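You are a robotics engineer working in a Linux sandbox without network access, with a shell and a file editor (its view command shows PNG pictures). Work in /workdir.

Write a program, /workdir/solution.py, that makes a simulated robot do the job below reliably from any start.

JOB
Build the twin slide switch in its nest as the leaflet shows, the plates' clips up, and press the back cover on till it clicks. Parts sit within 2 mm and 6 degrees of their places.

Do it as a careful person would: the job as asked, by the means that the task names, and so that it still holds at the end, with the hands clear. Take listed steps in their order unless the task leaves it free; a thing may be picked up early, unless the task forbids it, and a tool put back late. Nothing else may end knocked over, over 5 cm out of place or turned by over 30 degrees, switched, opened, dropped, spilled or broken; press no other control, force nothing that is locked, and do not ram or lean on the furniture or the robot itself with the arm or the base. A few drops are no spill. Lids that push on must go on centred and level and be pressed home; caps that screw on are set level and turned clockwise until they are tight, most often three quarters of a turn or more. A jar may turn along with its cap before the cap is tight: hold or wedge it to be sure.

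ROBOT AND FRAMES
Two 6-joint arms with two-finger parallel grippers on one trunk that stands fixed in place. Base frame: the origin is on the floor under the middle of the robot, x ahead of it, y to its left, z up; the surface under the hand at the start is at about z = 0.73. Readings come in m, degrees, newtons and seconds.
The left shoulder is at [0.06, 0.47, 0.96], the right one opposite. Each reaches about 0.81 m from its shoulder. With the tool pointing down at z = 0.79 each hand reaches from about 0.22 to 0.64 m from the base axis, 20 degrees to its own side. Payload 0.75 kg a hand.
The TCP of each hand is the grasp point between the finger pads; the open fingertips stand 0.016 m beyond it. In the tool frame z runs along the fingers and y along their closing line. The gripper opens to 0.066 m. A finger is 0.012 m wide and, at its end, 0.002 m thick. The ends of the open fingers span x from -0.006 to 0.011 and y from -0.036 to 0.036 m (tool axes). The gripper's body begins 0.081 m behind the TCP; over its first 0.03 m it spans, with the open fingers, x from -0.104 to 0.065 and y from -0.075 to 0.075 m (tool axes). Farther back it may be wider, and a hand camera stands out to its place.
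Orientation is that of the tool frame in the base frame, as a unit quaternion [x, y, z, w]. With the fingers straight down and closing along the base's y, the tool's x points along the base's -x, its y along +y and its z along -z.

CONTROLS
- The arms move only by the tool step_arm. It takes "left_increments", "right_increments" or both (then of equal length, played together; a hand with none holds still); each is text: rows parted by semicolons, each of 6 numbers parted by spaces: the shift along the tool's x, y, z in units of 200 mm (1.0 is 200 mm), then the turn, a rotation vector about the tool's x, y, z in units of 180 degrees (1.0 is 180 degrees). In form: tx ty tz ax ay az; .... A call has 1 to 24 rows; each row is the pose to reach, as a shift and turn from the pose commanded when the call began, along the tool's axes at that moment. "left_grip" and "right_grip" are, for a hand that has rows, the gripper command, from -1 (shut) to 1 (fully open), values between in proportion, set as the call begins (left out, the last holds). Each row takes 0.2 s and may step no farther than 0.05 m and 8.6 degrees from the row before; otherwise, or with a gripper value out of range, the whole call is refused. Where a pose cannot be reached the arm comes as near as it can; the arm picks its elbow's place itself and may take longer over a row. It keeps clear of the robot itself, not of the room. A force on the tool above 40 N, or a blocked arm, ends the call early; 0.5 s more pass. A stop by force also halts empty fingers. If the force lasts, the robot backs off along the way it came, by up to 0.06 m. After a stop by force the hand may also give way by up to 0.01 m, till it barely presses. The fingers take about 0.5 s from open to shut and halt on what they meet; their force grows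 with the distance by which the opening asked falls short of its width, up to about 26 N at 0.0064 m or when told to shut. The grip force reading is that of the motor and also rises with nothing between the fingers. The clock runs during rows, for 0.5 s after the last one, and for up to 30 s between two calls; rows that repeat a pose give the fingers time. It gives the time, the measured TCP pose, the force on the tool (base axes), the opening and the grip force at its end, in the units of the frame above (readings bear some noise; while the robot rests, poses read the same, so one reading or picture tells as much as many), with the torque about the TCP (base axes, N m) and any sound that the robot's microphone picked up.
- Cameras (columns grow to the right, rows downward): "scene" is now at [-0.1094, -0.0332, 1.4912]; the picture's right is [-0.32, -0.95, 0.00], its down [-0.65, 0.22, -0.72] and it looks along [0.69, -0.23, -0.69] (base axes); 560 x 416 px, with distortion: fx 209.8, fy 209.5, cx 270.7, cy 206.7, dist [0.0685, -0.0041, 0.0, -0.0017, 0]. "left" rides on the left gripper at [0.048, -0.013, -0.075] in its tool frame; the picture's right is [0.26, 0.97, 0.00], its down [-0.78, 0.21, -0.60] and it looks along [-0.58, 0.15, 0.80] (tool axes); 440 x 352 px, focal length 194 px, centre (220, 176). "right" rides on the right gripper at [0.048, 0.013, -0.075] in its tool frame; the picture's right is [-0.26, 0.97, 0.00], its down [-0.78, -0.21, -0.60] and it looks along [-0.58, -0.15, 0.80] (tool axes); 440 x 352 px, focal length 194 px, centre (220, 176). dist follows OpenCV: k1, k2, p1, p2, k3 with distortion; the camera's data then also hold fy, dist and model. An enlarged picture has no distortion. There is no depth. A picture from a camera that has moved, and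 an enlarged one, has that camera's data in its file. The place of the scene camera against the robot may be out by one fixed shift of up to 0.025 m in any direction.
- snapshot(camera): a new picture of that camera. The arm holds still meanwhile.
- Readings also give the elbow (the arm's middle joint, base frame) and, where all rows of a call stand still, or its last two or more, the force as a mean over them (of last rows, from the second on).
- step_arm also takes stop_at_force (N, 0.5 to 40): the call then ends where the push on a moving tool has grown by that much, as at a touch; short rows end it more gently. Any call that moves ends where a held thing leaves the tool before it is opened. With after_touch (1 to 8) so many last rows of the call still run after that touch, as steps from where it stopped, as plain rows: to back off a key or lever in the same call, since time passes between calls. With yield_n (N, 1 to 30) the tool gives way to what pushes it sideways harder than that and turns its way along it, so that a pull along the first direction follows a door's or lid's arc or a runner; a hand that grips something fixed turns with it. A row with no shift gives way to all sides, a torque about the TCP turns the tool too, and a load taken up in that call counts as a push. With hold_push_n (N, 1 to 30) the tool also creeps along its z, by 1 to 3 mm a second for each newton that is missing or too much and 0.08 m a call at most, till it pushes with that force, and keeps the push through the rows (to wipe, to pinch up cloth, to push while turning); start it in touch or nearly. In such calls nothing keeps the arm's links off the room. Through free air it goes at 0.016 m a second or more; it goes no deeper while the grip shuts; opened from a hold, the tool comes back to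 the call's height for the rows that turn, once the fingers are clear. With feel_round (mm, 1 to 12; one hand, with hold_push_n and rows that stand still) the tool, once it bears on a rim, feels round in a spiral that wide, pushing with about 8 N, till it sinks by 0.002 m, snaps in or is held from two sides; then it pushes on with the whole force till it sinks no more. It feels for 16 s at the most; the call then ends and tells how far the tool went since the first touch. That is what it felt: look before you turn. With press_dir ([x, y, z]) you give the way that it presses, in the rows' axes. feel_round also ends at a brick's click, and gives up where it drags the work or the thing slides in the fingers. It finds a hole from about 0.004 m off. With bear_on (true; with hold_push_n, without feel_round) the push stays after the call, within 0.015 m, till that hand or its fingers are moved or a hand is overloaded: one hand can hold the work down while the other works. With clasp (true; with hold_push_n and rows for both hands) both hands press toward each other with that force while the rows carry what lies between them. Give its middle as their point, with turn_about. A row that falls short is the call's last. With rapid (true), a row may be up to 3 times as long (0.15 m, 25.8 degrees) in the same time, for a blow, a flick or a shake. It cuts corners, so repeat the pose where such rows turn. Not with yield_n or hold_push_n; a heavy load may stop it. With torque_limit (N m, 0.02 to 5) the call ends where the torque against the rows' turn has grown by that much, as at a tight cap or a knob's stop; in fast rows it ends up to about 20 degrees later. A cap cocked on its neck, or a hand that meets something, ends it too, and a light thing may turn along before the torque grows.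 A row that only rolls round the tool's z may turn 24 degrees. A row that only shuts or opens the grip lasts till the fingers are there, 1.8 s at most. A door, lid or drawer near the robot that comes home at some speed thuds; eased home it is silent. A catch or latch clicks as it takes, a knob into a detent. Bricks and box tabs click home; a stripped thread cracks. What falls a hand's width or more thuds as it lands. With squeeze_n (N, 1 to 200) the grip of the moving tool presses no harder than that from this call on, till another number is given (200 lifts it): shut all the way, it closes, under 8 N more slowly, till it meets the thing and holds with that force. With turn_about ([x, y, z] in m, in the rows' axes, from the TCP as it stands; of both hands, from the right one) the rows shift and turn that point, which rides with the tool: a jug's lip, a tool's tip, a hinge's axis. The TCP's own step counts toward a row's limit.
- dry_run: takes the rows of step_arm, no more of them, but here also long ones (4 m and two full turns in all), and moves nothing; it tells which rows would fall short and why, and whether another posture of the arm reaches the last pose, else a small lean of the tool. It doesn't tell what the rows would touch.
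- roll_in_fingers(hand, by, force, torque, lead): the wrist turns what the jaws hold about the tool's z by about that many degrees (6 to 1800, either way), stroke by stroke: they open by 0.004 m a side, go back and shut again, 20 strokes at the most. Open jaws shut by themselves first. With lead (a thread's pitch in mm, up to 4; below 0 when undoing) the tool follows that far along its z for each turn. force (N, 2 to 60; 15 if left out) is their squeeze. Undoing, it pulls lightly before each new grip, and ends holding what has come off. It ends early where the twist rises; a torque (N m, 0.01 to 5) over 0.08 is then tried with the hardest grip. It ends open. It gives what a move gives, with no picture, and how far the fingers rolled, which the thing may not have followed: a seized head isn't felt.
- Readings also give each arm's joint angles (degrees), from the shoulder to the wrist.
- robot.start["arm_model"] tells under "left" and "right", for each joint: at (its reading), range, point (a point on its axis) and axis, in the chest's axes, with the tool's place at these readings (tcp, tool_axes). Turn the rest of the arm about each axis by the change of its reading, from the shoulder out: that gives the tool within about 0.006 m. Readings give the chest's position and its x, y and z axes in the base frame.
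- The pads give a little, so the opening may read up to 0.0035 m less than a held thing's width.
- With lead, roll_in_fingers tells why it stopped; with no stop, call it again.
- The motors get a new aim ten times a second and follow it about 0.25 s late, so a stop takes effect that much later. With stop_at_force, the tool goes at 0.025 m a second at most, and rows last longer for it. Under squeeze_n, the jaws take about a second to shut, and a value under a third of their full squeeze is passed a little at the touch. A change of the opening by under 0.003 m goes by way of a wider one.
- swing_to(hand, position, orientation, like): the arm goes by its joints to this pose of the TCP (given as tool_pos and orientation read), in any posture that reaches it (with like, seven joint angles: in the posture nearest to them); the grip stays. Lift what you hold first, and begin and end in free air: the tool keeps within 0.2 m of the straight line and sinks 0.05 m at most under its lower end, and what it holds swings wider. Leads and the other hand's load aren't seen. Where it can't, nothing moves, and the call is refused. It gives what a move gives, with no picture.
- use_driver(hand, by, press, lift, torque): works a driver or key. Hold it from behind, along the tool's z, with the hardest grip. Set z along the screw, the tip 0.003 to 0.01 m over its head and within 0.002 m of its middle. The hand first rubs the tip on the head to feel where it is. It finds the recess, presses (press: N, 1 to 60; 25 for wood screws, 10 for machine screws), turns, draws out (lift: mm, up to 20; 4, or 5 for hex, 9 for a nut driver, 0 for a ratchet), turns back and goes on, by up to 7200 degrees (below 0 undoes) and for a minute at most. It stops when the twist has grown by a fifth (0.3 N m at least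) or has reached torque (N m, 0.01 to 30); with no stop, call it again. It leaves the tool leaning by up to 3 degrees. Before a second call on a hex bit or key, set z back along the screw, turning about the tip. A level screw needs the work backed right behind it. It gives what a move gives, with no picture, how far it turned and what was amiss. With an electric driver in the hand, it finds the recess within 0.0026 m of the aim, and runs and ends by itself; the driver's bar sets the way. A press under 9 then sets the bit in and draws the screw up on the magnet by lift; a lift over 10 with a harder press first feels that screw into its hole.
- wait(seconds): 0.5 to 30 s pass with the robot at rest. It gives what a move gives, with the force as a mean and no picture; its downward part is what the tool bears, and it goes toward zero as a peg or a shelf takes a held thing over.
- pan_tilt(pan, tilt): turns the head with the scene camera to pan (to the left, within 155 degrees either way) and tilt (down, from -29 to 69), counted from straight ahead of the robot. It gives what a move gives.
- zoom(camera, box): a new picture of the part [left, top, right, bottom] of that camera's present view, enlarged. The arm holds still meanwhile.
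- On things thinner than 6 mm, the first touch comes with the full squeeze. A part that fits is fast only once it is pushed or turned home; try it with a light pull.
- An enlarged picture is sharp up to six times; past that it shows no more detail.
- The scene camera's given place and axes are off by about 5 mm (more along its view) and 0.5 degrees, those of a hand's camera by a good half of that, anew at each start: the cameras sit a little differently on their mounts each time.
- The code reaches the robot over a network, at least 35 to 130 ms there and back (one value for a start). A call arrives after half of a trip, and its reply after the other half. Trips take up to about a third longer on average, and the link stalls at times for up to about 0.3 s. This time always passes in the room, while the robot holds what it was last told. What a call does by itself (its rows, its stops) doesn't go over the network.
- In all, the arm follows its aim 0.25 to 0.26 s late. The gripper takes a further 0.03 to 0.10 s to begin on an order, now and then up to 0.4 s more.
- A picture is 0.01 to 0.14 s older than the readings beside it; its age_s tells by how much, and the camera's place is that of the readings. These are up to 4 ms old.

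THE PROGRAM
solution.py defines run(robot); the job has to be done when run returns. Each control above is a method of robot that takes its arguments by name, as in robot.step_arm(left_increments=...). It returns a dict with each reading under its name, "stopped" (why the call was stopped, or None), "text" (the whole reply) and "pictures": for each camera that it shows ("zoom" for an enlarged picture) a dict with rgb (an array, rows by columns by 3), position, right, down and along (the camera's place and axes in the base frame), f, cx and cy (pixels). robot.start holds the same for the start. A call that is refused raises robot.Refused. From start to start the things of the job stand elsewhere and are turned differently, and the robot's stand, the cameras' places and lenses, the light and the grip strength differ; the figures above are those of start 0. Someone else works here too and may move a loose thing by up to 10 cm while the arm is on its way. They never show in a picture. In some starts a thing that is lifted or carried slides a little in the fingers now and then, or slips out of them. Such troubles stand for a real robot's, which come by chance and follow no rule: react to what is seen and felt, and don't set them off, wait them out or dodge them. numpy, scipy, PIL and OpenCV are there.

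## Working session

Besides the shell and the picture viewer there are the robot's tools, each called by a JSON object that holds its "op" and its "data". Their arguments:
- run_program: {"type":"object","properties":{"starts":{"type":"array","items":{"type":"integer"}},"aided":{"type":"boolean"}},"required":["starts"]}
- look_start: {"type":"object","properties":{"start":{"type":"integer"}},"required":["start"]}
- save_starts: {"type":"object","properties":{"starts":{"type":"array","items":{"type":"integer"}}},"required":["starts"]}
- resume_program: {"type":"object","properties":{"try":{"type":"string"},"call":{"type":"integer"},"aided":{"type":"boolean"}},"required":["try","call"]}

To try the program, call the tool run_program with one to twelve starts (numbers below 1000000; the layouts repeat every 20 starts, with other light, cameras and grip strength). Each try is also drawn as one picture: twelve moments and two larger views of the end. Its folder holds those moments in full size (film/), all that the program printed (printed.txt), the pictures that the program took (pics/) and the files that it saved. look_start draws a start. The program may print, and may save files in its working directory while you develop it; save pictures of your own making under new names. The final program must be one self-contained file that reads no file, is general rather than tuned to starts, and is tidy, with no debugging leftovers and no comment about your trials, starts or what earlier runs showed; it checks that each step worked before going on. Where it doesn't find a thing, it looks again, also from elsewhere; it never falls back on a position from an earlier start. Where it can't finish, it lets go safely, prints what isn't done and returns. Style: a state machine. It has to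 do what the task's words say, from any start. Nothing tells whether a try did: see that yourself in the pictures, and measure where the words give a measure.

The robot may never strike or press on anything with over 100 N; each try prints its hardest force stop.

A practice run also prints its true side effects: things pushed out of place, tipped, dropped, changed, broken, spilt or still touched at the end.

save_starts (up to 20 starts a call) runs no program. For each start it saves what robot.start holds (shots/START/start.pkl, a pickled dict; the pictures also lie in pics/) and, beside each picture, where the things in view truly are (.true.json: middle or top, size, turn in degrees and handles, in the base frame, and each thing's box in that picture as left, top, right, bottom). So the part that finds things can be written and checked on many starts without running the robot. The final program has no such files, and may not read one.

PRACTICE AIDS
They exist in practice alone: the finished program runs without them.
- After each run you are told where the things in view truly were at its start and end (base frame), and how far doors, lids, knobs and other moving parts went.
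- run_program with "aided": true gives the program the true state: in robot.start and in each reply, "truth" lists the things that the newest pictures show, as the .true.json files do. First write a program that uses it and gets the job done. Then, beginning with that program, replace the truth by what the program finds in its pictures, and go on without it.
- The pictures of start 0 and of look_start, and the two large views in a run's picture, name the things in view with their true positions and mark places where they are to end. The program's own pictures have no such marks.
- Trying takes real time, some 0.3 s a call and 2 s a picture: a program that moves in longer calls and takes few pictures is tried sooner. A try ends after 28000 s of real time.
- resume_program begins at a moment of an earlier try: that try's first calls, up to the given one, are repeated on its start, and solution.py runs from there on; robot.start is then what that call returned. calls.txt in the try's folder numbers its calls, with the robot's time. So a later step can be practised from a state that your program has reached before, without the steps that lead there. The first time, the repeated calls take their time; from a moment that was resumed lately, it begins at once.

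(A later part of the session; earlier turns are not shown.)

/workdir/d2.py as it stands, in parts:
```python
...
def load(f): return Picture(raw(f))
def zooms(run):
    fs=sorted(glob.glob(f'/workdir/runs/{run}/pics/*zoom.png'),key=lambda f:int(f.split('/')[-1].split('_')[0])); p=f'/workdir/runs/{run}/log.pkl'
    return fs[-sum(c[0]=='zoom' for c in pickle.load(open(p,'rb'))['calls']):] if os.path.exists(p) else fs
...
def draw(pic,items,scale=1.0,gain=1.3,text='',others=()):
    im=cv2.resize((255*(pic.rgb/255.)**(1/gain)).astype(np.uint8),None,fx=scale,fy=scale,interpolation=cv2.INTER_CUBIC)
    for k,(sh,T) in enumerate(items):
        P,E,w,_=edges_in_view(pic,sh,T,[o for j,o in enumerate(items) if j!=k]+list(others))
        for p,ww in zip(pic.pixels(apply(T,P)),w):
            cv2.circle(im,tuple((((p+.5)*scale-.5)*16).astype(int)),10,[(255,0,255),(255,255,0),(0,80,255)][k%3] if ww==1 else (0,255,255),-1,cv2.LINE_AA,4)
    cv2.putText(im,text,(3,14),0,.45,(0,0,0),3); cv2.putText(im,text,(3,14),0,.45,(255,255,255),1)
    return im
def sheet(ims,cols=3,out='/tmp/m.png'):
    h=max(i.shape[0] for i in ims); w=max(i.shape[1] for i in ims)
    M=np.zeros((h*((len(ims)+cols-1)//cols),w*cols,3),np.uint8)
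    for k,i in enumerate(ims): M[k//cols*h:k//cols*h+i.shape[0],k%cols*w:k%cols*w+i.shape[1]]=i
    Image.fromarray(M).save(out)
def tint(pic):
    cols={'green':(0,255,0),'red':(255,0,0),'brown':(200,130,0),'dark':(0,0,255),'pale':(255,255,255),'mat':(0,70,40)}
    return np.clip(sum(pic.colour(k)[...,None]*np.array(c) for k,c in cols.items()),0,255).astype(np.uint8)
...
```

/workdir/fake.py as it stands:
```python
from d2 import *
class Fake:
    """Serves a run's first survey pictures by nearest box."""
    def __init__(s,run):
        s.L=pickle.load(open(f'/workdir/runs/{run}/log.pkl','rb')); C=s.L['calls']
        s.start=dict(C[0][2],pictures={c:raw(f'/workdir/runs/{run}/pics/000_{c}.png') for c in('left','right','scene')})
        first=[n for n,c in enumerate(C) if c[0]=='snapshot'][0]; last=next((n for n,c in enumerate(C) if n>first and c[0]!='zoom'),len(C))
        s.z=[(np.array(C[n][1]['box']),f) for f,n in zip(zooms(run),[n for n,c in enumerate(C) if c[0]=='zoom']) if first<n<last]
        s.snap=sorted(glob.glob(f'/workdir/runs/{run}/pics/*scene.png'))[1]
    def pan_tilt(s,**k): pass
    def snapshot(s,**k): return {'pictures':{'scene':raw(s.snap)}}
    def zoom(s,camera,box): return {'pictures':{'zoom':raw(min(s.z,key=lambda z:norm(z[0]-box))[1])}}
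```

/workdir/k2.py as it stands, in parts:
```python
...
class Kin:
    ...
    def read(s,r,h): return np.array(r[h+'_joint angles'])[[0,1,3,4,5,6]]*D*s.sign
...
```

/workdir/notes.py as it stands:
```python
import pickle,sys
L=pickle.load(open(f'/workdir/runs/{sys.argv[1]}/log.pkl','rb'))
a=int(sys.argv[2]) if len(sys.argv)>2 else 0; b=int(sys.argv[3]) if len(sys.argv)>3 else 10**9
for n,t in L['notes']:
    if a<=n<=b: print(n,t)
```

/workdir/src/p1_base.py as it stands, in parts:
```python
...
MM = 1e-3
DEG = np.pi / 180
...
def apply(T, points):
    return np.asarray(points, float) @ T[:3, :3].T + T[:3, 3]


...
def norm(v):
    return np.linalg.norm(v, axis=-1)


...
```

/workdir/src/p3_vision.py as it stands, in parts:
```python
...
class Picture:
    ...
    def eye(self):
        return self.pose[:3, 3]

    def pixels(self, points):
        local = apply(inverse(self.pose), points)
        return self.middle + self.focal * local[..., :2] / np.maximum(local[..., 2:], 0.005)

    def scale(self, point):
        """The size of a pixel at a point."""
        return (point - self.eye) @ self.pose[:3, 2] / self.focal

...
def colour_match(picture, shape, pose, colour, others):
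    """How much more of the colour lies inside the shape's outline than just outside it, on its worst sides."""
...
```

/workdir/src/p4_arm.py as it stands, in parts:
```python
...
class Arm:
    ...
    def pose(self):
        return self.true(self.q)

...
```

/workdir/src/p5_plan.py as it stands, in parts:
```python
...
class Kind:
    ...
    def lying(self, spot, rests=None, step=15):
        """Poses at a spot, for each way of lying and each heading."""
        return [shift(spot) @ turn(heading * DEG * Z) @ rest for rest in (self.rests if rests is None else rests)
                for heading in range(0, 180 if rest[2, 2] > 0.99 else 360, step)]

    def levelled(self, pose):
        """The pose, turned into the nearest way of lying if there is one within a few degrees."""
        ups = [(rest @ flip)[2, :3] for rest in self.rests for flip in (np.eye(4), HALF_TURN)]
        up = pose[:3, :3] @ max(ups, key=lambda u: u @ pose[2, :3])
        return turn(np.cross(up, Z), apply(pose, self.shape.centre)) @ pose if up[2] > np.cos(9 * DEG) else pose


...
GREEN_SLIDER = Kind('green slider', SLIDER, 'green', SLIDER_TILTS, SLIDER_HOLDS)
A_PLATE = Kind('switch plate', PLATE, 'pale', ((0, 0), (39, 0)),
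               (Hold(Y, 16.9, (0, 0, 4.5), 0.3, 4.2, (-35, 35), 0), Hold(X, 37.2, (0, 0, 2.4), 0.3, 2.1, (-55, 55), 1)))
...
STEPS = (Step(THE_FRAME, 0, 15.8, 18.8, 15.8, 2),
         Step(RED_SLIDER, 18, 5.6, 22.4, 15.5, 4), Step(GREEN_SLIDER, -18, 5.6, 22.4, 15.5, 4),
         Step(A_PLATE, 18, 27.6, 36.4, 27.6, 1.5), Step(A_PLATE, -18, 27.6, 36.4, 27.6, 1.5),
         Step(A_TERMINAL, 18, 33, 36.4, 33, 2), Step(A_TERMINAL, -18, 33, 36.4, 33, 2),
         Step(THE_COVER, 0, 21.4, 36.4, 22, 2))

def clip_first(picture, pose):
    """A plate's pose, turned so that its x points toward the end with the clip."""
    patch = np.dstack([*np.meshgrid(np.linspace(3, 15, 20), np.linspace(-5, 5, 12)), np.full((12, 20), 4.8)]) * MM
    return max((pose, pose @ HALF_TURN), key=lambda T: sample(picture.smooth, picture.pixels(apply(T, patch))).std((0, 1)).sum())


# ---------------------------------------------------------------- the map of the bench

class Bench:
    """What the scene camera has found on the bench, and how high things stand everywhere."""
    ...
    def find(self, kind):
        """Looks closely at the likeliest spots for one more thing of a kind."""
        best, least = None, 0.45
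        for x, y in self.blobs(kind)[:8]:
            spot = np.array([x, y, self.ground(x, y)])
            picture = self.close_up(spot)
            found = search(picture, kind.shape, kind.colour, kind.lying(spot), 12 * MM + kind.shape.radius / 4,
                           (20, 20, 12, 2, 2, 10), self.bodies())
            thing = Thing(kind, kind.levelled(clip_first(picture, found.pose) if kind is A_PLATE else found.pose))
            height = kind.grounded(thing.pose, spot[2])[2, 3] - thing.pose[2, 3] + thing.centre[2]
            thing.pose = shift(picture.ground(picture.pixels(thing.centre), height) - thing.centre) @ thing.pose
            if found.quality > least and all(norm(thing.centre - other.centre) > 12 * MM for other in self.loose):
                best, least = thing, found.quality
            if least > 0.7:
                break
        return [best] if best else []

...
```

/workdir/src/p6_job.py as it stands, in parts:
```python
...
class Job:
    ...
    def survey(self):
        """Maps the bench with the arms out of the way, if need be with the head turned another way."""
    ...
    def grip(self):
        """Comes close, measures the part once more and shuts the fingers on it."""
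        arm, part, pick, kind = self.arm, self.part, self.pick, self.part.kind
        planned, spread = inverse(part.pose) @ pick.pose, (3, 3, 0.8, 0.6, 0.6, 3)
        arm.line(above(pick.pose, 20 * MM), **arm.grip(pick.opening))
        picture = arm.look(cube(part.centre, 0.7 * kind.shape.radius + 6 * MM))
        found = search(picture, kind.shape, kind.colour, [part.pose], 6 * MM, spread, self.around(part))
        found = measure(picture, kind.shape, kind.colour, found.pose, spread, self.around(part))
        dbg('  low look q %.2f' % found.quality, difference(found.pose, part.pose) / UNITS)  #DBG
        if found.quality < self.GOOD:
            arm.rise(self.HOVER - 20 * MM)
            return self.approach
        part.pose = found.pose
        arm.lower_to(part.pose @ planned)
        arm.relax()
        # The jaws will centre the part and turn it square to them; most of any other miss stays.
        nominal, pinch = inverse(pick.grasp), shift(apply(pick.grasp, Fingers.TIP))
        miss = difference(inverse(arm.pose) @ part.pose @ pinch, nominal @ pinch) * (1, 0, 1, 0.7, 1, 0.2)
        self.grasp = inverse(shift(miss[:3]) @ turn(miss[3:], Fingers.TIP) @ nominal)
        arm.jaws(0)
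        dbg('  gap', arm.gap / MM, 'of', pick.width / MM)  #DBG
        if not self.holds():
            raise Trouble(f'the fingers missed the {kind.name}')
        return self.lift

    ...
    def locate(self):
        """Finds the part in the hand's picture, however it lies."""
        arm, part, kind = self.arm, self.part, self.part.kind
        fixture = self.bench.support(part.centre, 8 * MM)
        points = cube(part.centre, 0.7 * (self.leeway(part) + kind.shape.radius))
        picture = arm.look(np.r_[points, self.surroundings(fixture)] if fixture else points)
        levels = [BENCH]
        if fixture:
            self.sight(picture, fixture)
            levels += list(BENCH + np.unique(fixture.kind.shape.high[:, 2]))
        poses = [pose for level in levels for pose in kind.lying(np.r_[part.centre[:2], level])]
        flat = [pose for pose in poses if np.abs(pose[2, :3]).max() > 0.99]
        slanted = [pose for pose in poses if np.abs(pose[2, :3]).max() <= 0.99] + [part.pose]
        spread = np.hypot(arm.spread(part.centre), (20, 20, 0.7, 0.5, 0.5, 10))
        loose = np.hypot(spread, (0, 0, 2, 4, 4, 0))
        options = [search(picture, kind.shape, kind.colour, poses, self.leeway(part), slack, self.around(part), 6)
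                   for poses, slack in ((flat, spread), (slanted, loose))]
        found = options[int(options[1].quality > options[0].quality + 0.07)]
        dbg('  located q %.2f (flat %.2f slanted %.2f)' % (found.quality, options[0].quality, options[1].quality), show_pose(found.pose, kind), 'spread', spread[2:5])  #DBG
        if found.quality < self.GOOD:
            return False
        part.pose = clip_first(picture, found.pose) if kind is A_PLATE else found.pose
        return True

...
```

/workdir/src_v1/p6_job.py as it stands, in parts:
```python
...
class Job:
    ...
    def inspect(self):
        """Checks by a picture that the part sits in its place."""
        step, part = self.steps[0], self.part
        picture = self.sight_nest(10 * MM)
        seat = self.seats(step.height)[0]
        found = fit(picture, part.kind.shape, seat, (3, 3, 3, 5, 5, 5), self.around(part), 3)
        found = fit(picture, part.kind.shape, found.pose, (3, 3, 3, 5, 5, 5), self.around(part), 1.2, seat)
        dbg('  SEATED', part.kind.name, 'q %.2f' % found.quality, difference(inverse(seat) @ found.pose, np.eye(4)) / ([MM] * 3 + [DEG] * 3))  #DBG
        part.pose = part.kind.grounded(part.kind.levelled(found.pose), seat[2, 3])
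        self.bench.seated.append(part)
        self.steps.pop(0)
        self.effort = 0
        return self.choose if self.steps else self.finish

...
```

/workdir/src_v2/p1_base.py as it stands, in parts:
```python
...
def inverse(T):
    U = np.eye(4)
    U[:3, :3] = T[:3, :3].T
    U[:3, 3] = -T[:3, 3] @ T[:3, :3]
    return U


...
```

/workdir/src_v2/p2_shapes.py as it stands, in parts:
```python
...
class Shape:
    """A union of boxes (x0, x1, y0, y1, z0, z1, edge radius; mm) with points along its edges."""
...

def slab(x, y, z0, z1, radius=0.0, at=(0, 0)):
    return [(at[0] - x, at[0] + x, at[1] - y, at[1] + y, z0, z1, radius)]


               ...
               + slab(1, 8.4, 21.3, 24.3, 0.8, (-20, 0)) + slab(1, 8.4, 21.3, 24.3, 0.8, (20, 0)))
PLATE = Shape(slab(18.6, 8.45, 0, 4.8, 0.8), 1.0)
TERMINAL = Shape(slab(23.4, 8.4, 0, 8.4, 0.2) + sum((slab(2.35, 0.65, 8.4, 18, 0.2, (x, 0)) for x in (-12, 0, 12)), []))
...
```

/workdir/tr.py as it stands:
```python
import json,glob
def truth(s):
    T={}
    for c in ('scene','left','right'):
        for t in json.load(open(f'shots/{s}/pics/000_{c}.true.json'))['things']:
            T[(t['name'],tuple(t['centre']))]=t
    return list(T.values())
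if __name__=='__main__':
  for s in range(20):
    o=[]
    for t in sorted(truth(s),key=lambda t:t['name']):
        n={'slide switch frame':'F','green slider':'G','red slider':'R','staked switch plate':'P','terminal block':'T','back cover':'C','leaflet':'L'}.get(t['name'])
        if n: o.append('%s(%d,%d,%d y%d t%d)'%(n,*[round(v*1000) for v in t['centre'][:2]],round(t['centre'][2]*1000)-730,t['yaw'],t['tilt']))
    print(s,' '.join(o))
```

View /tmp/m.png

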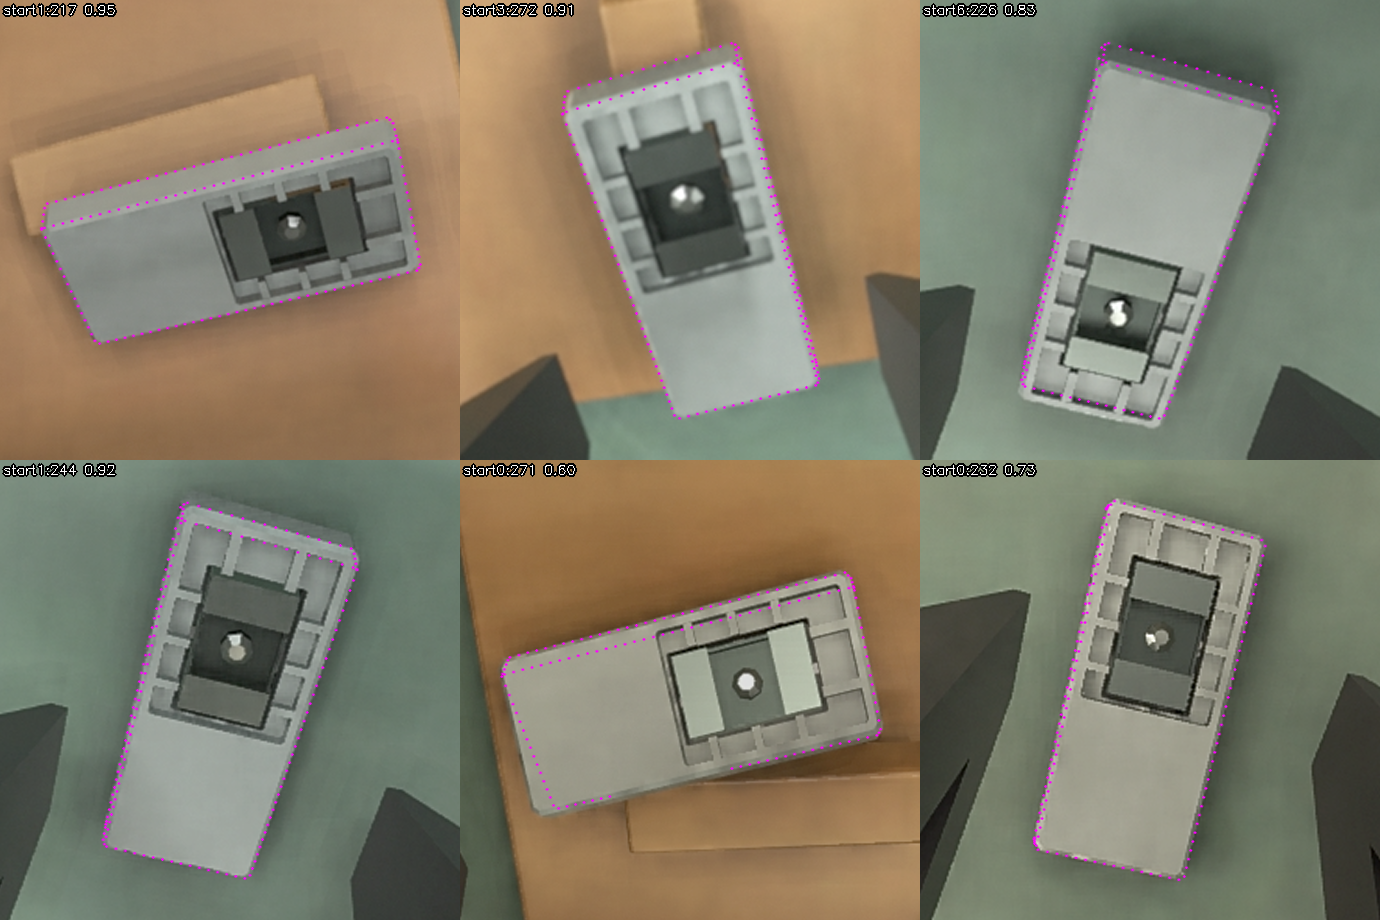

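```bash
cd /workdir && export OMP_NUM_THREADS=1; cat > a_.py <<'E'
from d2 import *
ims=[]
for a in '027_start1:217 027_start3:272 027_start0:297 027_start0:204'.split():
    run,tag=a.split(':'); tag=int(tag); L=pickle.load(open(f'runs/{run}/log.pkl','rb'))
    Zs=dict(zip([n for n,c in enumerate(L['calls']) if c[0]=='zoom'],zooms(run)))
    r=[r for r in L['fits'] if r['tag']==tag and r['shape']=='PLATE'][-1]
    pic=load(Zs[tag]); pic.pose=r['cam']; k=25
    g=np.dstack([*np.meshgrid(np.arange(-6*k,21*k)/k,np.arange(-11*k,11*k)/k),np.full((22*k,27*k),4.8)])*MM
    im=(255*(np.clip(cv2.remap(pic.rgb,*np.moveaxis(pic.pixels(apply(r['pose'],g)).astype(np.float32),2,0),cv2.INTER_CUBIC),0,255)/255)**.7).astype(np.uint8)
    for x in range(-5,21):
        for y in range(-10,11): cv2.circle(im,((x+6)*k,(y+11)*k),2 if x%5==0 and y%5==0 else 1,(255,0,0) if x%5==0 and y%5==0 else (0,0,255),-1)
    e=apply(inverse(r['pose']),r['cam'][:3,3]); print(a,e/e[2]); ims.append(im)
sheet(ims,2)
E
python3 a_.py
```

```text
027_start1:217 [0.15 0.69 1.  ]
027_start3:272 [ 0.56 -0.12  1.  ]
027_start0:297 [0.16 0.1  1.  ]
027_start0:204 [-0.24  0.18  1.  ]
```

View /tmp/m.png

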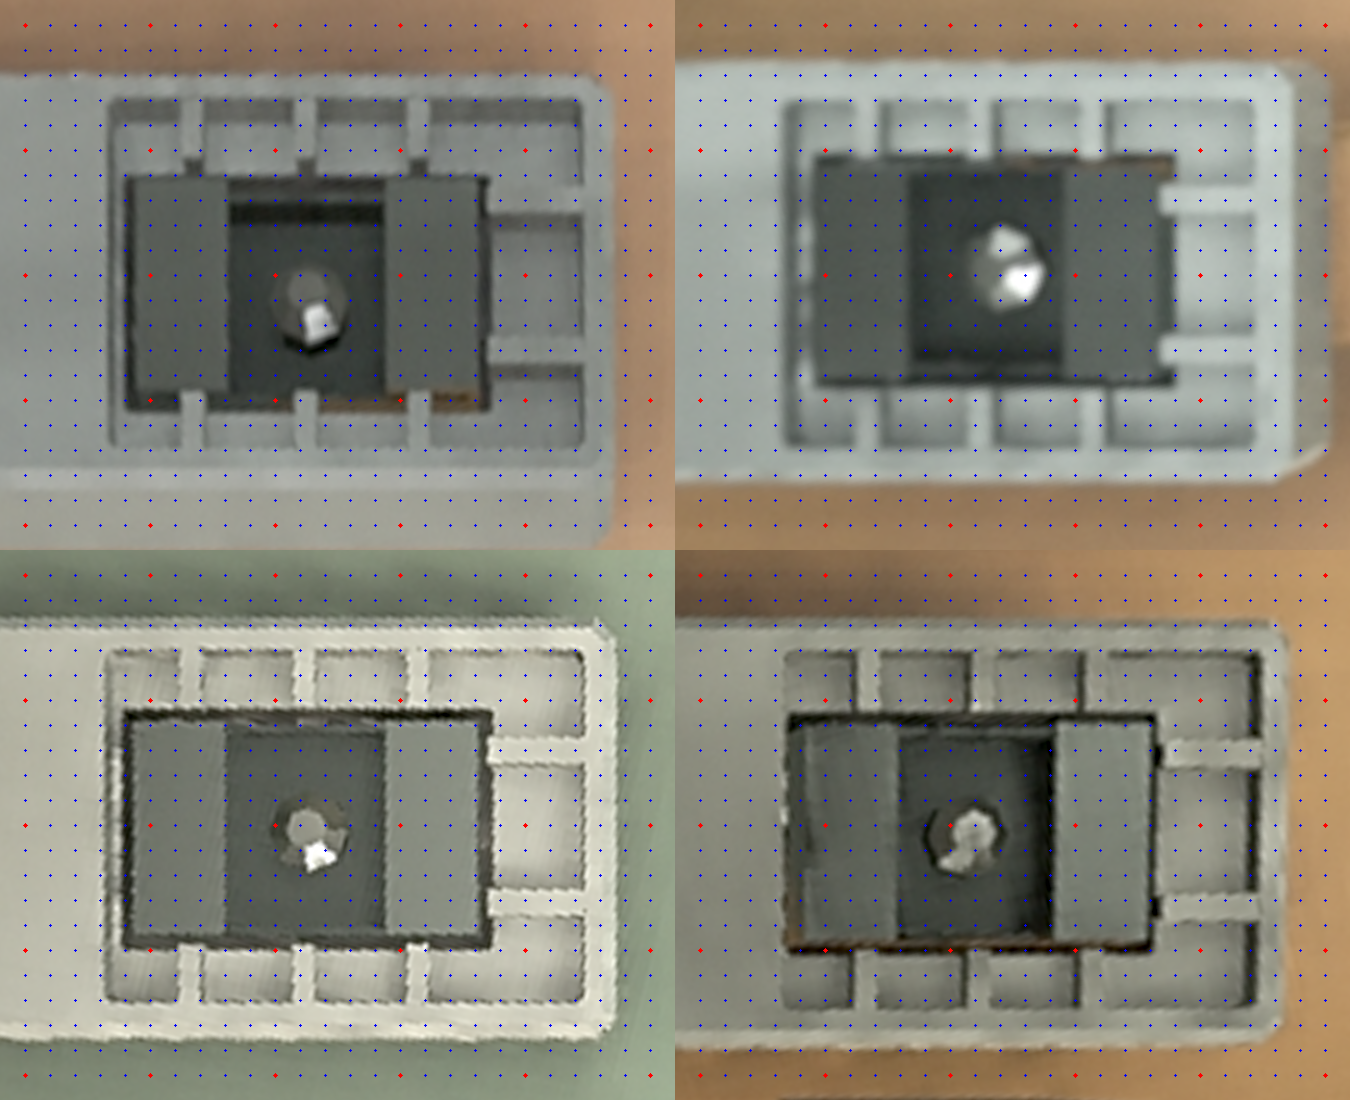

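```bash
cd /workdir && export OMP_NUM_THREADS=1; python3 notes.py 027_start2 0 272 | grep -E "found|located|  part sw|fixture rack" | sed -E 's/ +/ /g' | cut -c1-210 | tail -16; python3 notes.py 027_start2 231 262 | grep located | cut -d' ' -f1 | xargs echo; W=600 C=2 python3 big.py 027_start2 158 237 261 162
```

```text
166 located q 0.83 (flat 0.74 slanted 0.83) [ 524.7 -122.3 740. ] yaw -91 tilt 1 spread [1.07 0.61 0.54]
189 part switch plate pick cost 1.9 left lean 20 (on part 20) width 17 open 29 q [-52. 54. 67. -24. 62. -73.]
195 located q 0.87 (flat 0.87 slanted 0.89) [336. 0.2 732.2] yaw 29 tilt 0 spread [1.06 0.56 0.55]
231 part switch plate pick cost 12.9 right lean 9 (on part 5) width 37 open 49 q [ 33. 62. 47. 10. 71. -145.]
237 fixture rack q 0.84 seen 0.93 far 0.84 [-0.03 0.01 -0.06] spread [1.07 1.05 1.02 0.48 0.38 0.47]
237 located q 0.27 (flat 0.27 slanted 0.28) [ 527.4 -103.7 738.4] yaw 91 tilt 0 spread [1.07 0.6 0.54]
246 found nes[498 18 739] rac[ 502 -107 737] hol[502 251 738] fra[498 19 756] red[516 19 748] gre[480 17 748] swi[516 19 760] bac[ 558 -385 743] ter[422 82 739] ter[ 606 -106 739] swi[ 655 -151 737]
246 part switch plate pick cost inf left lean 50 (on part 35) width 17 open 29 q [ -35. 78. 24. -51. 89. -130.]
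255 found nes[498 18 739] rac[ 502 -107 737] hol[502 251 738] fra[498 19 756] red[516 19 748] gre[480 17 748] swi[516 19 760] bac[ 558 -385 743] ter[422 82 739] ter[ 606 -106 739] swi[548 -97 738]
255 part switch plate pick cost 5.9 right lean 15 (on part 15) width 37 open 49 q [ 41. 59. 54. -11. 57. -133.]
259 fixture rack q 0.78 seen 0.89 far 0.80 [-0.22 0.06 -0.43] spread [1.03 1.06 1.04 0.42 0.36 0.46]
259 located q 0.32 (flat 0.32 slanted 0.24) [537.8 -83.8 738.4] yaw 1 tilt 0 spread [1.16 0.58 0.54]
268 found nes[498 18 739] rac[ 502 -107 737] hol[502 251 738] fra[498 19 756] red[516 19 748] gre[480 17 748] swi[516 19 760] bac[ 558 -385 743] ter[422 82 739] ter[ 606 -106 739] swi[548 -97 738]
268 part switch plate pick cost 5.9 right lean 15 (on part 15) width 37 open 49 q [ 41. 59. 54. -11. 56. -133.]
272 fixture rack q 0.78 seen 0.90 far 0.79 [-0.04 -0. -0.1 ] spread [1.02 1.03 1.03 0.42 0.36 0.45]
272 located q 0.32 (flat 0.32 slanted 0.26) [538. -83.9 738.4] yaw 1 tilt 0 spread [1.14 0.58 0.53]
237 259Traceback (most recent call last):
  File "/workdir/big.py", line 8, in <module>
    pic=load(Zs[tag]); fits={str(r['shape']):r for r in L['fits'] if r['tag']==tag} if not os.environ.get('RAW') else {}
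             ~~^^^^^
KeyError: 261
```

```bash
cd /workdir && export OMP_NUM_THREADS=1; python3 notes.py 027_start2 0 166 | grep -E "found|located|  part sw" | sed -E 's/ +/ /g' | cut -c1-230 | sed -n '1,2p;7,12p'; python3 - <<'E'
import pickle
L=pickle.load(open('/workdir/runs/027_start2/log.pkl','rb'))
print([(r['tag'],round(r['q'],2),(r['pose'][:3,3]*1e3).round().astype(int).tolist()) for r in L['fits'] if r['shape']=='PLATE' and (r['tag']<20 or 237<r['tag']<256)])
E
W=600 C=2 python3 big.py 027_start2 158 237 162 255
```

```text
19 found nes[499 17 739] rac[ 505 -111 737] hol[503 253 738] bac[ 558 -385 743] fra[315 -74 740] ter[422 82 739] ter[ 606 -106 739] red[443 153 742] gre[607 106 742] swi[ 536 -127 738] swi[548 -97 738]
41 located q 0.19 (flat 0.19 slanted 0.19) [338.9 -95.5 740.2] yaw 61 tilt 0 spread [1.2 0.78 0.71]
152 part switch plate pick cost 8.5 right lean 15 (on part 15) width 17 open 23 q [ 33. 63. 47. 15. 63. 118.]
158 located q 0.55 (flat 0.55 slanted 0.55) [ 523. -109.9 738.4] yaw 89 tilt 0 spread [1.15 0.7 0.6 ]
162 located q 0.75 (flat 0.75 slanted 0.75) [ 525.4 -120.1 738.4] yaw 89 tilt 0 spread [1.1 0.62 0.54]
166 located q 0.83 (flat 0.74 slanted 0.83) [ 524.7 -122.3 740. ] yaw -91 tilt 1 spread [1.07 0.61 0.54]
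[(16, np.float64(0.64), [534, -126, 738]), (15, np.float64(0.49), [483, -393, 730]), (15, np.float64(0.48), [475, -437, 736]), (15, np.float64(0.45), [615, -543, 730]), (16, np.float64(0.35), [467, -134, 737]), (16, np.float64(0.49), [653, -146, 736]), (15, np.float64(0.52), [557, -532, 730]), (16, np.float64(0.49), [548, -97, 736]), (16, np.float64(0.6), [548, -97, 736]), (15, np.float64(0.49), [483, -393, 730]), (15, np.float64(0.48), [475, -437, 736]), (15, np.float64(0.45), [615, -543, 730]), (16, np.float64(0.35), [467, -134, 737]), (16, np.float64(0.46), [493, -123, 735]), (16, np.float64(0.49), [653, -146, 736]), (15, np.float64(0.52), [557, -532, 730]), (243, np.float64(0.49), [482, -392, 731]), (243, np.float64(0.45), [615, -543, 730]), (243, np.float64(0.48), [475, -437, 736]), (245, np.float64(0.36), [455, -123, 741]), (245, np.float64(0.52), [544, -97, 741]), (245, np.float64(0.53), [651, -151, 737]), (243, np.float64(0.52), [557, -532, 730]), (246, np.float64(0.47), [673, 238, 736]), (252, np.float64(0.48), [483, -392, 731]), (252, np.float64(0.45), [615, -543, 730]), (252, np.float64(0.47), [475, -437, 736]), (254, np.float64(0.55), [548, -97, 736]), (254, np.float64(0.36), [455, -123, 741]), (254, np.float64(0.54), [651, -151, 737]), (252, np.float64(0.49), [558, -532, 730]), (255, np.float64(0.47), [673, 238, 736])]
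```

View /tmp/m.png

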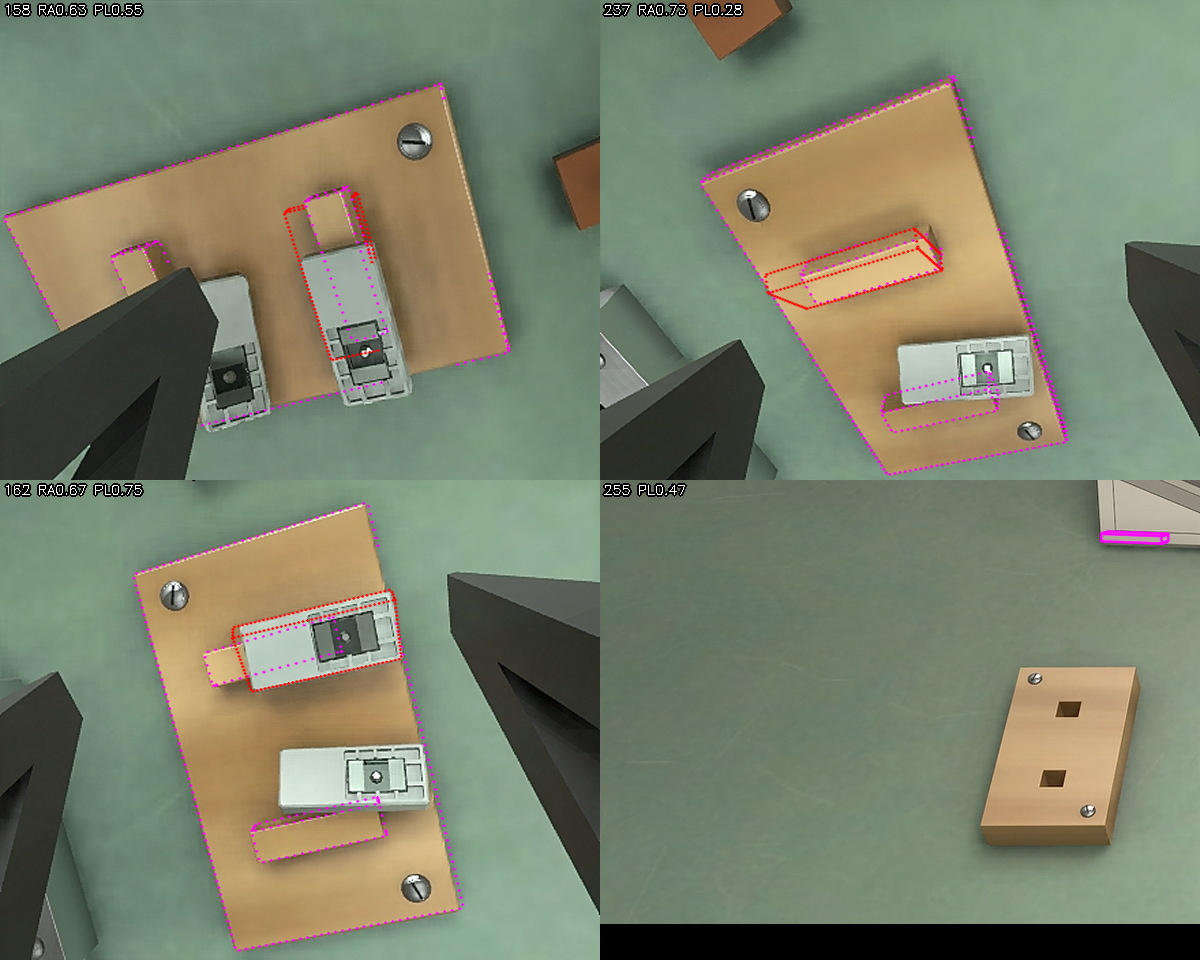

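```bash
cd /workdir && export OMP_NUM_THREADS=1; cat t_sv.py | head -30; cat > a_.py <<'E'
from d2 import *
ims=[]
for run in ['027_start2','027_start0','027_start1','027_start15','027_start6','026_start9']:
    L=pickle.load(open(f'runs/{run}/log.pkl','rb'))
    Zs=dict(zip([n for n,c in enumerate(L['calls']) if c[0]=='zoom'],zooms(run)))
    r=max([r for r in L['fits'] if r['shape']=='RACK' and r['tag']<22],key=lambda r:r['q'])
    pic=load(Zs[r['tag']]); c=pic.pixels(r['pose'][:3,3]); s=2.4; W=440
    M=np.array([[s,0,W/2-s*c[0]],[0,s,W/2-s*c[1]]])
    ims.append(cv2.warpAffine((255*(pic.rgb/255.)**(1/1.3)).astype(np.uint8),M,(W,W),flags=cv2.INTER_CUBIC)[50:-40]); print(pic.scale(r['pose'][:3,3])/MM)
sheet(ims,3)
E
python3 a_.py
```

```text
import fake,d2
from fake import *
_s=d2.search; rec=[]
def S(pic,shape,*a,**k):
    r=_s(pic,shape,*a,**k); rec.append((pic,shape,r,colour_match(pic,shape,r.pose,a[0],a[4]))); return r
d2.search=S
ims=[]
for run in sys.argv[1:]:
    rec.clear(); t0=time.time(); B=Bench(Fake(run)); B.survey([s.kind for s in STEPS],0); T=truth(int(run.split('start')[1])%20)
    print(run,'%.1fs'%(time.time()-t0),len(B.things))
    used=[]
    for th in B.things:
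        k=min((k for k,r in enumerate(rec) if r[1] is th.kind.shape and norm(apply(r[2].pose,r[1].centre)-th.centre)<.03),key=lambda k:-rec[k][2].quality+50*norm(apply(rec[k][2].pose,rec[k][1].centre)-th.centre)//1)
        pic,shape,r,cm=rec[k]; t=min(T,key=lambda t:norm(t['centre']-th.centre)); c=th.centre
        false=[x[2].quality for x in rec if x[1] is shape and all(norm(apply(x[2].pose,shape.centre)-o.centre)>.03 for o in B.things if o.kind.shape is shape)]
        print('  %-12s q%.2f c%.2f false %.2f'%(th.kind.name[:12],r.quality,cm,max(false,default=0)),np.round(c*1000),'yaw %.0f tilt %.0f'%(np.arctan2(th.pose[1,0],th.pose[0,0])/DEG,np.arccos(min(1,th.pose[2,2]))/DEG), *((t['name'][:6],np.round((c-t['centre'])*1000),t['yaw'],t['tilt']) if norm(t['centre']-c)<.03 and th in B.loose else ()))
        u,v=(pic.pixels(c)*1.5).astype(int); im=np.pad(draw(pic,[(shape,r.pose)],1.5),((110,110),(110,110),(0,0)))[v+20:v+200,u+20:u+200]; ims.append(im)
    ims+=[ims[0]*0]*(-len(ims)%11)
sheet(ims,11)
0.5919015373593125
0.778155204871402
0.6151090566134843
0.6096880411331037
0.5807792052652763
0.6832963673526502
```

View /tmp/m.png

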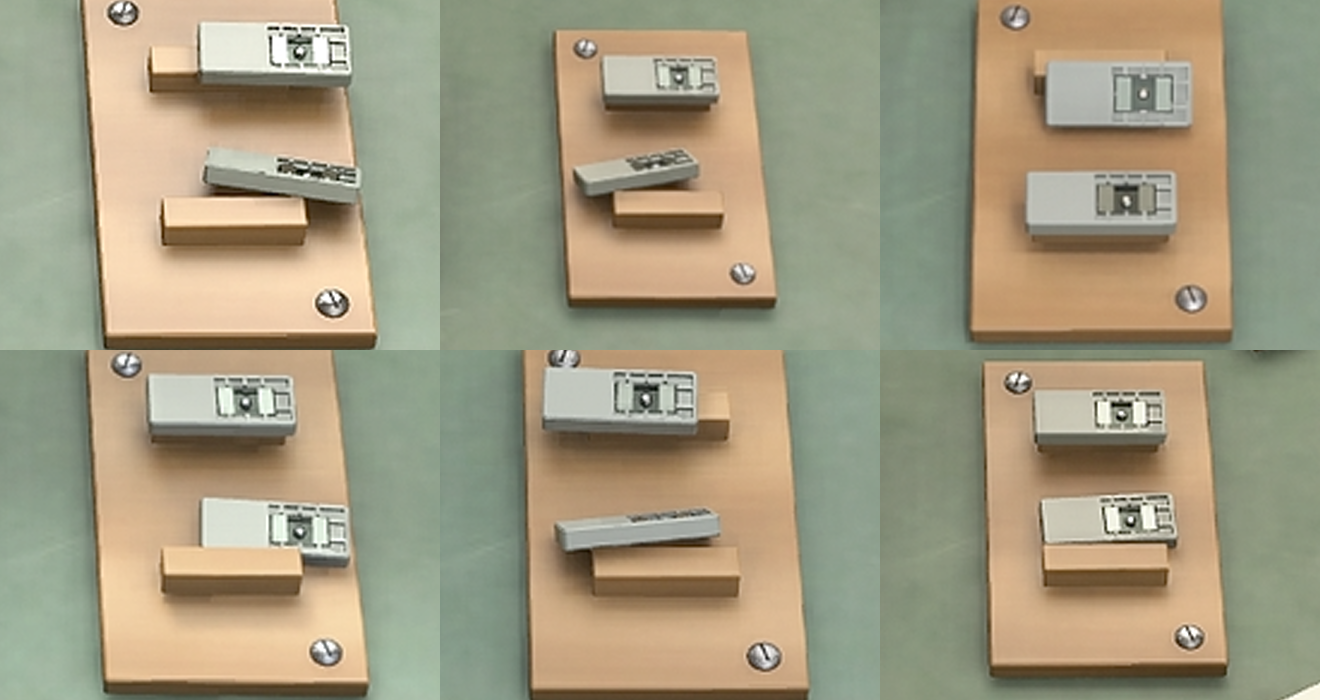

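```bash
cd /workdir && export OMP_NUM_THREADS=1 OPENBLAS_NUM_THREADS=1; python3 - <<'E'
def sub(f,a,b,n=1):
    s=open(f).read(); assert s.count(a)==1,(f,a,s.count(a)); open(f,'w').write(s.replace(a,b))
p2,p3,p5,p6=['src/'+n for n in('p2_shapes.py','p3_vision.py','p5_plan.py','p6_job.py')]
sub(p2,'''def slab(x, y''','''class Marked(Shape):
    """A shape on whose top some rectangles (x0, x1, half width, z; mm) show."""

    def __init__(self, boxes, rectangles):
        super().__init__(boxes, 1.0)
        rows = []
        for x0, x1, y, z in rectangles:
            corners = np.array([(x0, -y, z), (x1, -y, z), (x1, y, z), (x0, y, z)])
            for corner, side in zip(corners, np.roll(corners, -1, 0) - corners):
                rows += [np.r_[(corner + side * t / norm(side)) * MM, side / norm(side)] for t in np.arange(1, norm(side) - 0.5)]
        self.marks = np.array(rows)

    def edges(self, eye, every=1):
        points, along, weight = super().edges(eye, every)
        marks = self.marks[::every] if eye[2] > 0.3 * norm(eye) else self.marks[:0]
        return np.r_[points, marks[:, :3]], np.r_[along, marks[:, 3:]], np.r_[weight, np.full(len(marks), 0.7)]


def slab(x, y''')
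sub(p2,'PLATE = Shape(slab(18.6, 8.45, 0, 4.8, 0.8), 1.0)','PLATE = Marked(slab(18.6, 8.45, 0, 4.8, 0.8), [(-1.7, 17.4, 7, 4.8), (-1.05, 13.6, 4.7, 3.8)])')
sub(p5,"range(0, 180 if rest[2, 2] > 0.99 else 360, step)]","range(0, 180 if rest[2, 2] > 0.99 and self.shape is not PLATE else 360, step)]")
sub(p5,"((0, 0), (39, 0)),","((0, 0), (40, 0), (-40, 0)),")
s=open(p5).read(); a=s.index('def clip_first'); b=s.index('# ---------------------------------------------------------------- the map'); open(p5,'w').write(s[:a]+s[b:])
sub(p5,"kind.levelled(clip_first(picture, found.pose) if kind is A_PLATE else found.pose)","kind.levelled(found.pose)")
sub(p6,"clip_first(picture, found.pose) if kind is A_PLATE else found.pose","found.pose")
E
cat > t_sc.py <<'E'
import fake,d2
from fake import *
_s=d2.search; rec=[]
def S(pic,shape,*a,**k):
    r=_s(pic,shape,*a,**k); rec.append((pic,shape,r,colour_match(pic,shape,r.pose,a[0],a[4]))); return r
d2.search=S
only=os.environ.get('K','')
for run in sys.argv[1:]:
    rec.clear(); t0=time.time(); B=Bench(Fake(run)); B.survey([s.kind for s in STEPS],0); T=truth(int(run.split('start')[1])%20)
    o='%s %.0fs n%d'%(run,time.time()-t0,len(B.things))
    off=np.median([th.centre-min(T,key=lambda t:norm(t['centre']-th.centre))['centre'] for th in B.loose],0)*[1,1,0]
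    for th in B.things:
        k=min((k for k,r in enumerate(rec) if r[1] is th.kind.shape and norm(apply(r[2].pose,r[1].centre)-th.centre)<.03),key=lambda k:-rec[k][2].quality+50*norm(apply(rec[k][2].pose,rec[k][1].centre)-th.centre)//1)
        pic,shape,r,cm=rec[k]; c=th.centre-off; t=min(T,key=lambda t:norm(t['centre']-c))
        false=max([x[2].quality for x in rec if x[1] is shape and all(norm(apply(x[2].pose,shape.centre)-o.centre)>.03 for o in B.things if o.kind.shape is shape)],default=0)
        tilt=np.arccos(min(1,th.pose[2,2]))/DEG; yaw=np.arctan2(th.pose[1,0],th.pose[0,0])/DEG; e=(c-t['centre'])/MM
        bad=th in B.loose and (norm(e)>12 or abs(tilt-t['tilt'])>15 or abs((yaw-t['yaw']+90)%180-90)>15)
        if bad or r.quality<.55 or false>.45 or (only and only in th.kind.name):
            o+=' | %s q%.2f c%.2f f%.2f'%(th.kind.name[:7],r.quality,cm,false)
            if th in B.loose: o+=' e%s y%.0f t%.0f/%d%s'%(np.round(e).astype(int),(yaw-t['yaw']+180)%360-180,tilt,t['tilt'],' BAD'*bool(bad))
    print(o,flush=True)
E
(K=plate python3 t_sc.py 027_start{0,1,2,3,4,6,14,15} > /tmp/a1 2>&1 & K=plate python3 t_sc.py 026_start{9,13,0,1,6} > /tmp/a2 2>&1; wait); cat /tmp/a1 /tmp/a2 | sed -E 's/ +/ /g'
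```

```text
027_start0 10s n11 | rack q0.86 c0.91 f0.49 | switch q0.80 c0.98 f0.59 e[ 5 -3 -8] y-4 t0/0 | switch q0.65 c0.63 f0.59 e[-3 -1 1] y-6 t40/34
027_start1 8s n11 | nest q0.46 c0.32 f0.39 | rack q0.87 c0.98 f0.51 | switch q0.88 c1.00 f0.00 e[-6 -1 8] y0 t40/40 | switch q0.85 c0.99 f0.00 e[ 6 -1 -8] y1 t0/0
027_start2 15s n11 | rack q0.71 c0.65 f0.52 | termina q0.81 c0.72 f0.50 e[-3 5 0] y-0 t0/0 | termina q0.67 c0.35 f0.50 e[1 0 0] y-180 t0/0 | switch q0.60 c0.35 f0.42 e[ 7 -3 -8] y1 t0/0 | switch q0.52 c0.19 f0.42 e[ 50 -34 -2] y-101 t40/0 BAD
027_start3 8s n11 | rack q0.88 c0.99 f0.47 | switch q0.87 c0.95 f0.00 e[ 4 -2 -8] y-1 t0/0 | switch q0.81 c0.97 f0.00 e[ 6 -3 -8] y1 t0/0
027_start4 10s n11 | nest q0.52 c0.30 f0.38 | rack q0.87 c0.95 f0.53 | switch q0.75 c1.00 f0.00 e[ 7 -3 -8] y0 t0/0 | switch q0.78 c1.00 f0.00 e[ 9 -3 -8] y-0 t0/0 BAD
027_start6 10s n11 | rack q0.89 c0.99 f0.55 | switch q0.82 c0.88 f0.41 e[ 8 0 -8] y-0 t0/0 | switch q0.85 c0.97 f0.41 e[0 0 0] y-0 t40/44
027_start14 8s n11 | rack q0.86 c1.00 f0.50 | switch q0.80 c0.81 f0.00 e[ 7 -1 -8] y1 t0/0 | switch q0.76 c0.85 f0.00 e[ 2 -1 -3] y2 t40/0 BAD
027_start15 9s n11 | nest q0.61 c0.30 f0.47 | rack q0.77 c0.84 f0.46 | switch q0.84 c0.98 f0.00 e[-1 -1 0] y0 t0/0 | switch q0.86 c0.93 f0.00 e[ 5 -2 -8] y-0 t0/0
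026_start9 9s n11 | rack q0.83 c0.87 f0.55 | termina q0.81 c0.69 f0.48 e[-1 1 0] y-0 t0/0 | termina q0.81 c0.70 f0.48 e[ 7 -2 0] y1 t0/0 | switch q0.78 c0.73 f0.00 e[ 3 -1 0] y1 t0/0 | switch q0.72 c0.65 f0.00 e[11 -1 -8] y-1 t0/0 BAD
026_start13 9s n11 | rack q0.89 c1.00 f0.54 | green s q0.47 c0.43 f0.39 e[0 0 1] y-4 t90/77 | switch q0.86 c0.96 f0.00 e[ 8 -3 -8] y-0 t0/0 | switch q0.83 c0.98 f0.00 e[-5 -1 5] y1 t40/0 BAD
026_start0 10s n11 | rack q0.85 c0.98 f0.49 | switch q0.73 c0.91 f0.56 e[ 1 -2 -3] y2 t40/0 BAD | switch q0.66 c0.65 f0.56 e[-2 -1 1] y174 t40/34
026_start1 8s n11 | rack q0.86 c0.98 f0.54 | switch q0.88 c1.00 f0.00 e[-3 -2 8] y0 t40/40 | switch q0.85 c0.99 f0.00 e[ 9 -2 -8] y0 t0/0
026_start6 10s n11 | rack q0.89 c0.99 f0.55 | switch q0.83 c0.88 f0.41 e[ 8 0 -8] y-0 t0/0 | switch q0.85 c0.96 f0.41 e[0 0 0] y-179 t40/44
```

```bash
cd /workdir && export OMP_NUM_THREADS=1; cat > a_.py <<'E'
from d2 import *
ims=[];ims2=[]
for run,name in [('027_start2','RACK'),('027_start1','NEST'),('027_start4','NEST'),('027_start15','NEST')]:
    L=pickle.load(open(f'runs/{run}/log.pkl','rb'))
    Zs=dict(zip([n for n,c in enumerate(L['calls']) if c[0]=='zoom'],zooms(run)))
    r=max([r for r in L['fits'] if r['shape']==name and r['tag']<22],key=lambda r:r['q'])
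    pic=load(Zs[r['tag']]); c=pic.pixels(r['pose'][:3,3]); s=1.3; W=340
    M=np.array([[s,0,W/2-s*c[0]],[0,s,W/2-s*c[1]]])
    ims.append(cv2.warpAffine(draw(pic,[(globals()[name],r['pose'])],gain=1),M,(W,W))[20:-20]); ims2.append(cv2.warpAffine(tint(pic),M,(W,W))[20:-20])
sheet(ims+ims2,4)
E
python3 a_.py
```

```text
(no output)
```

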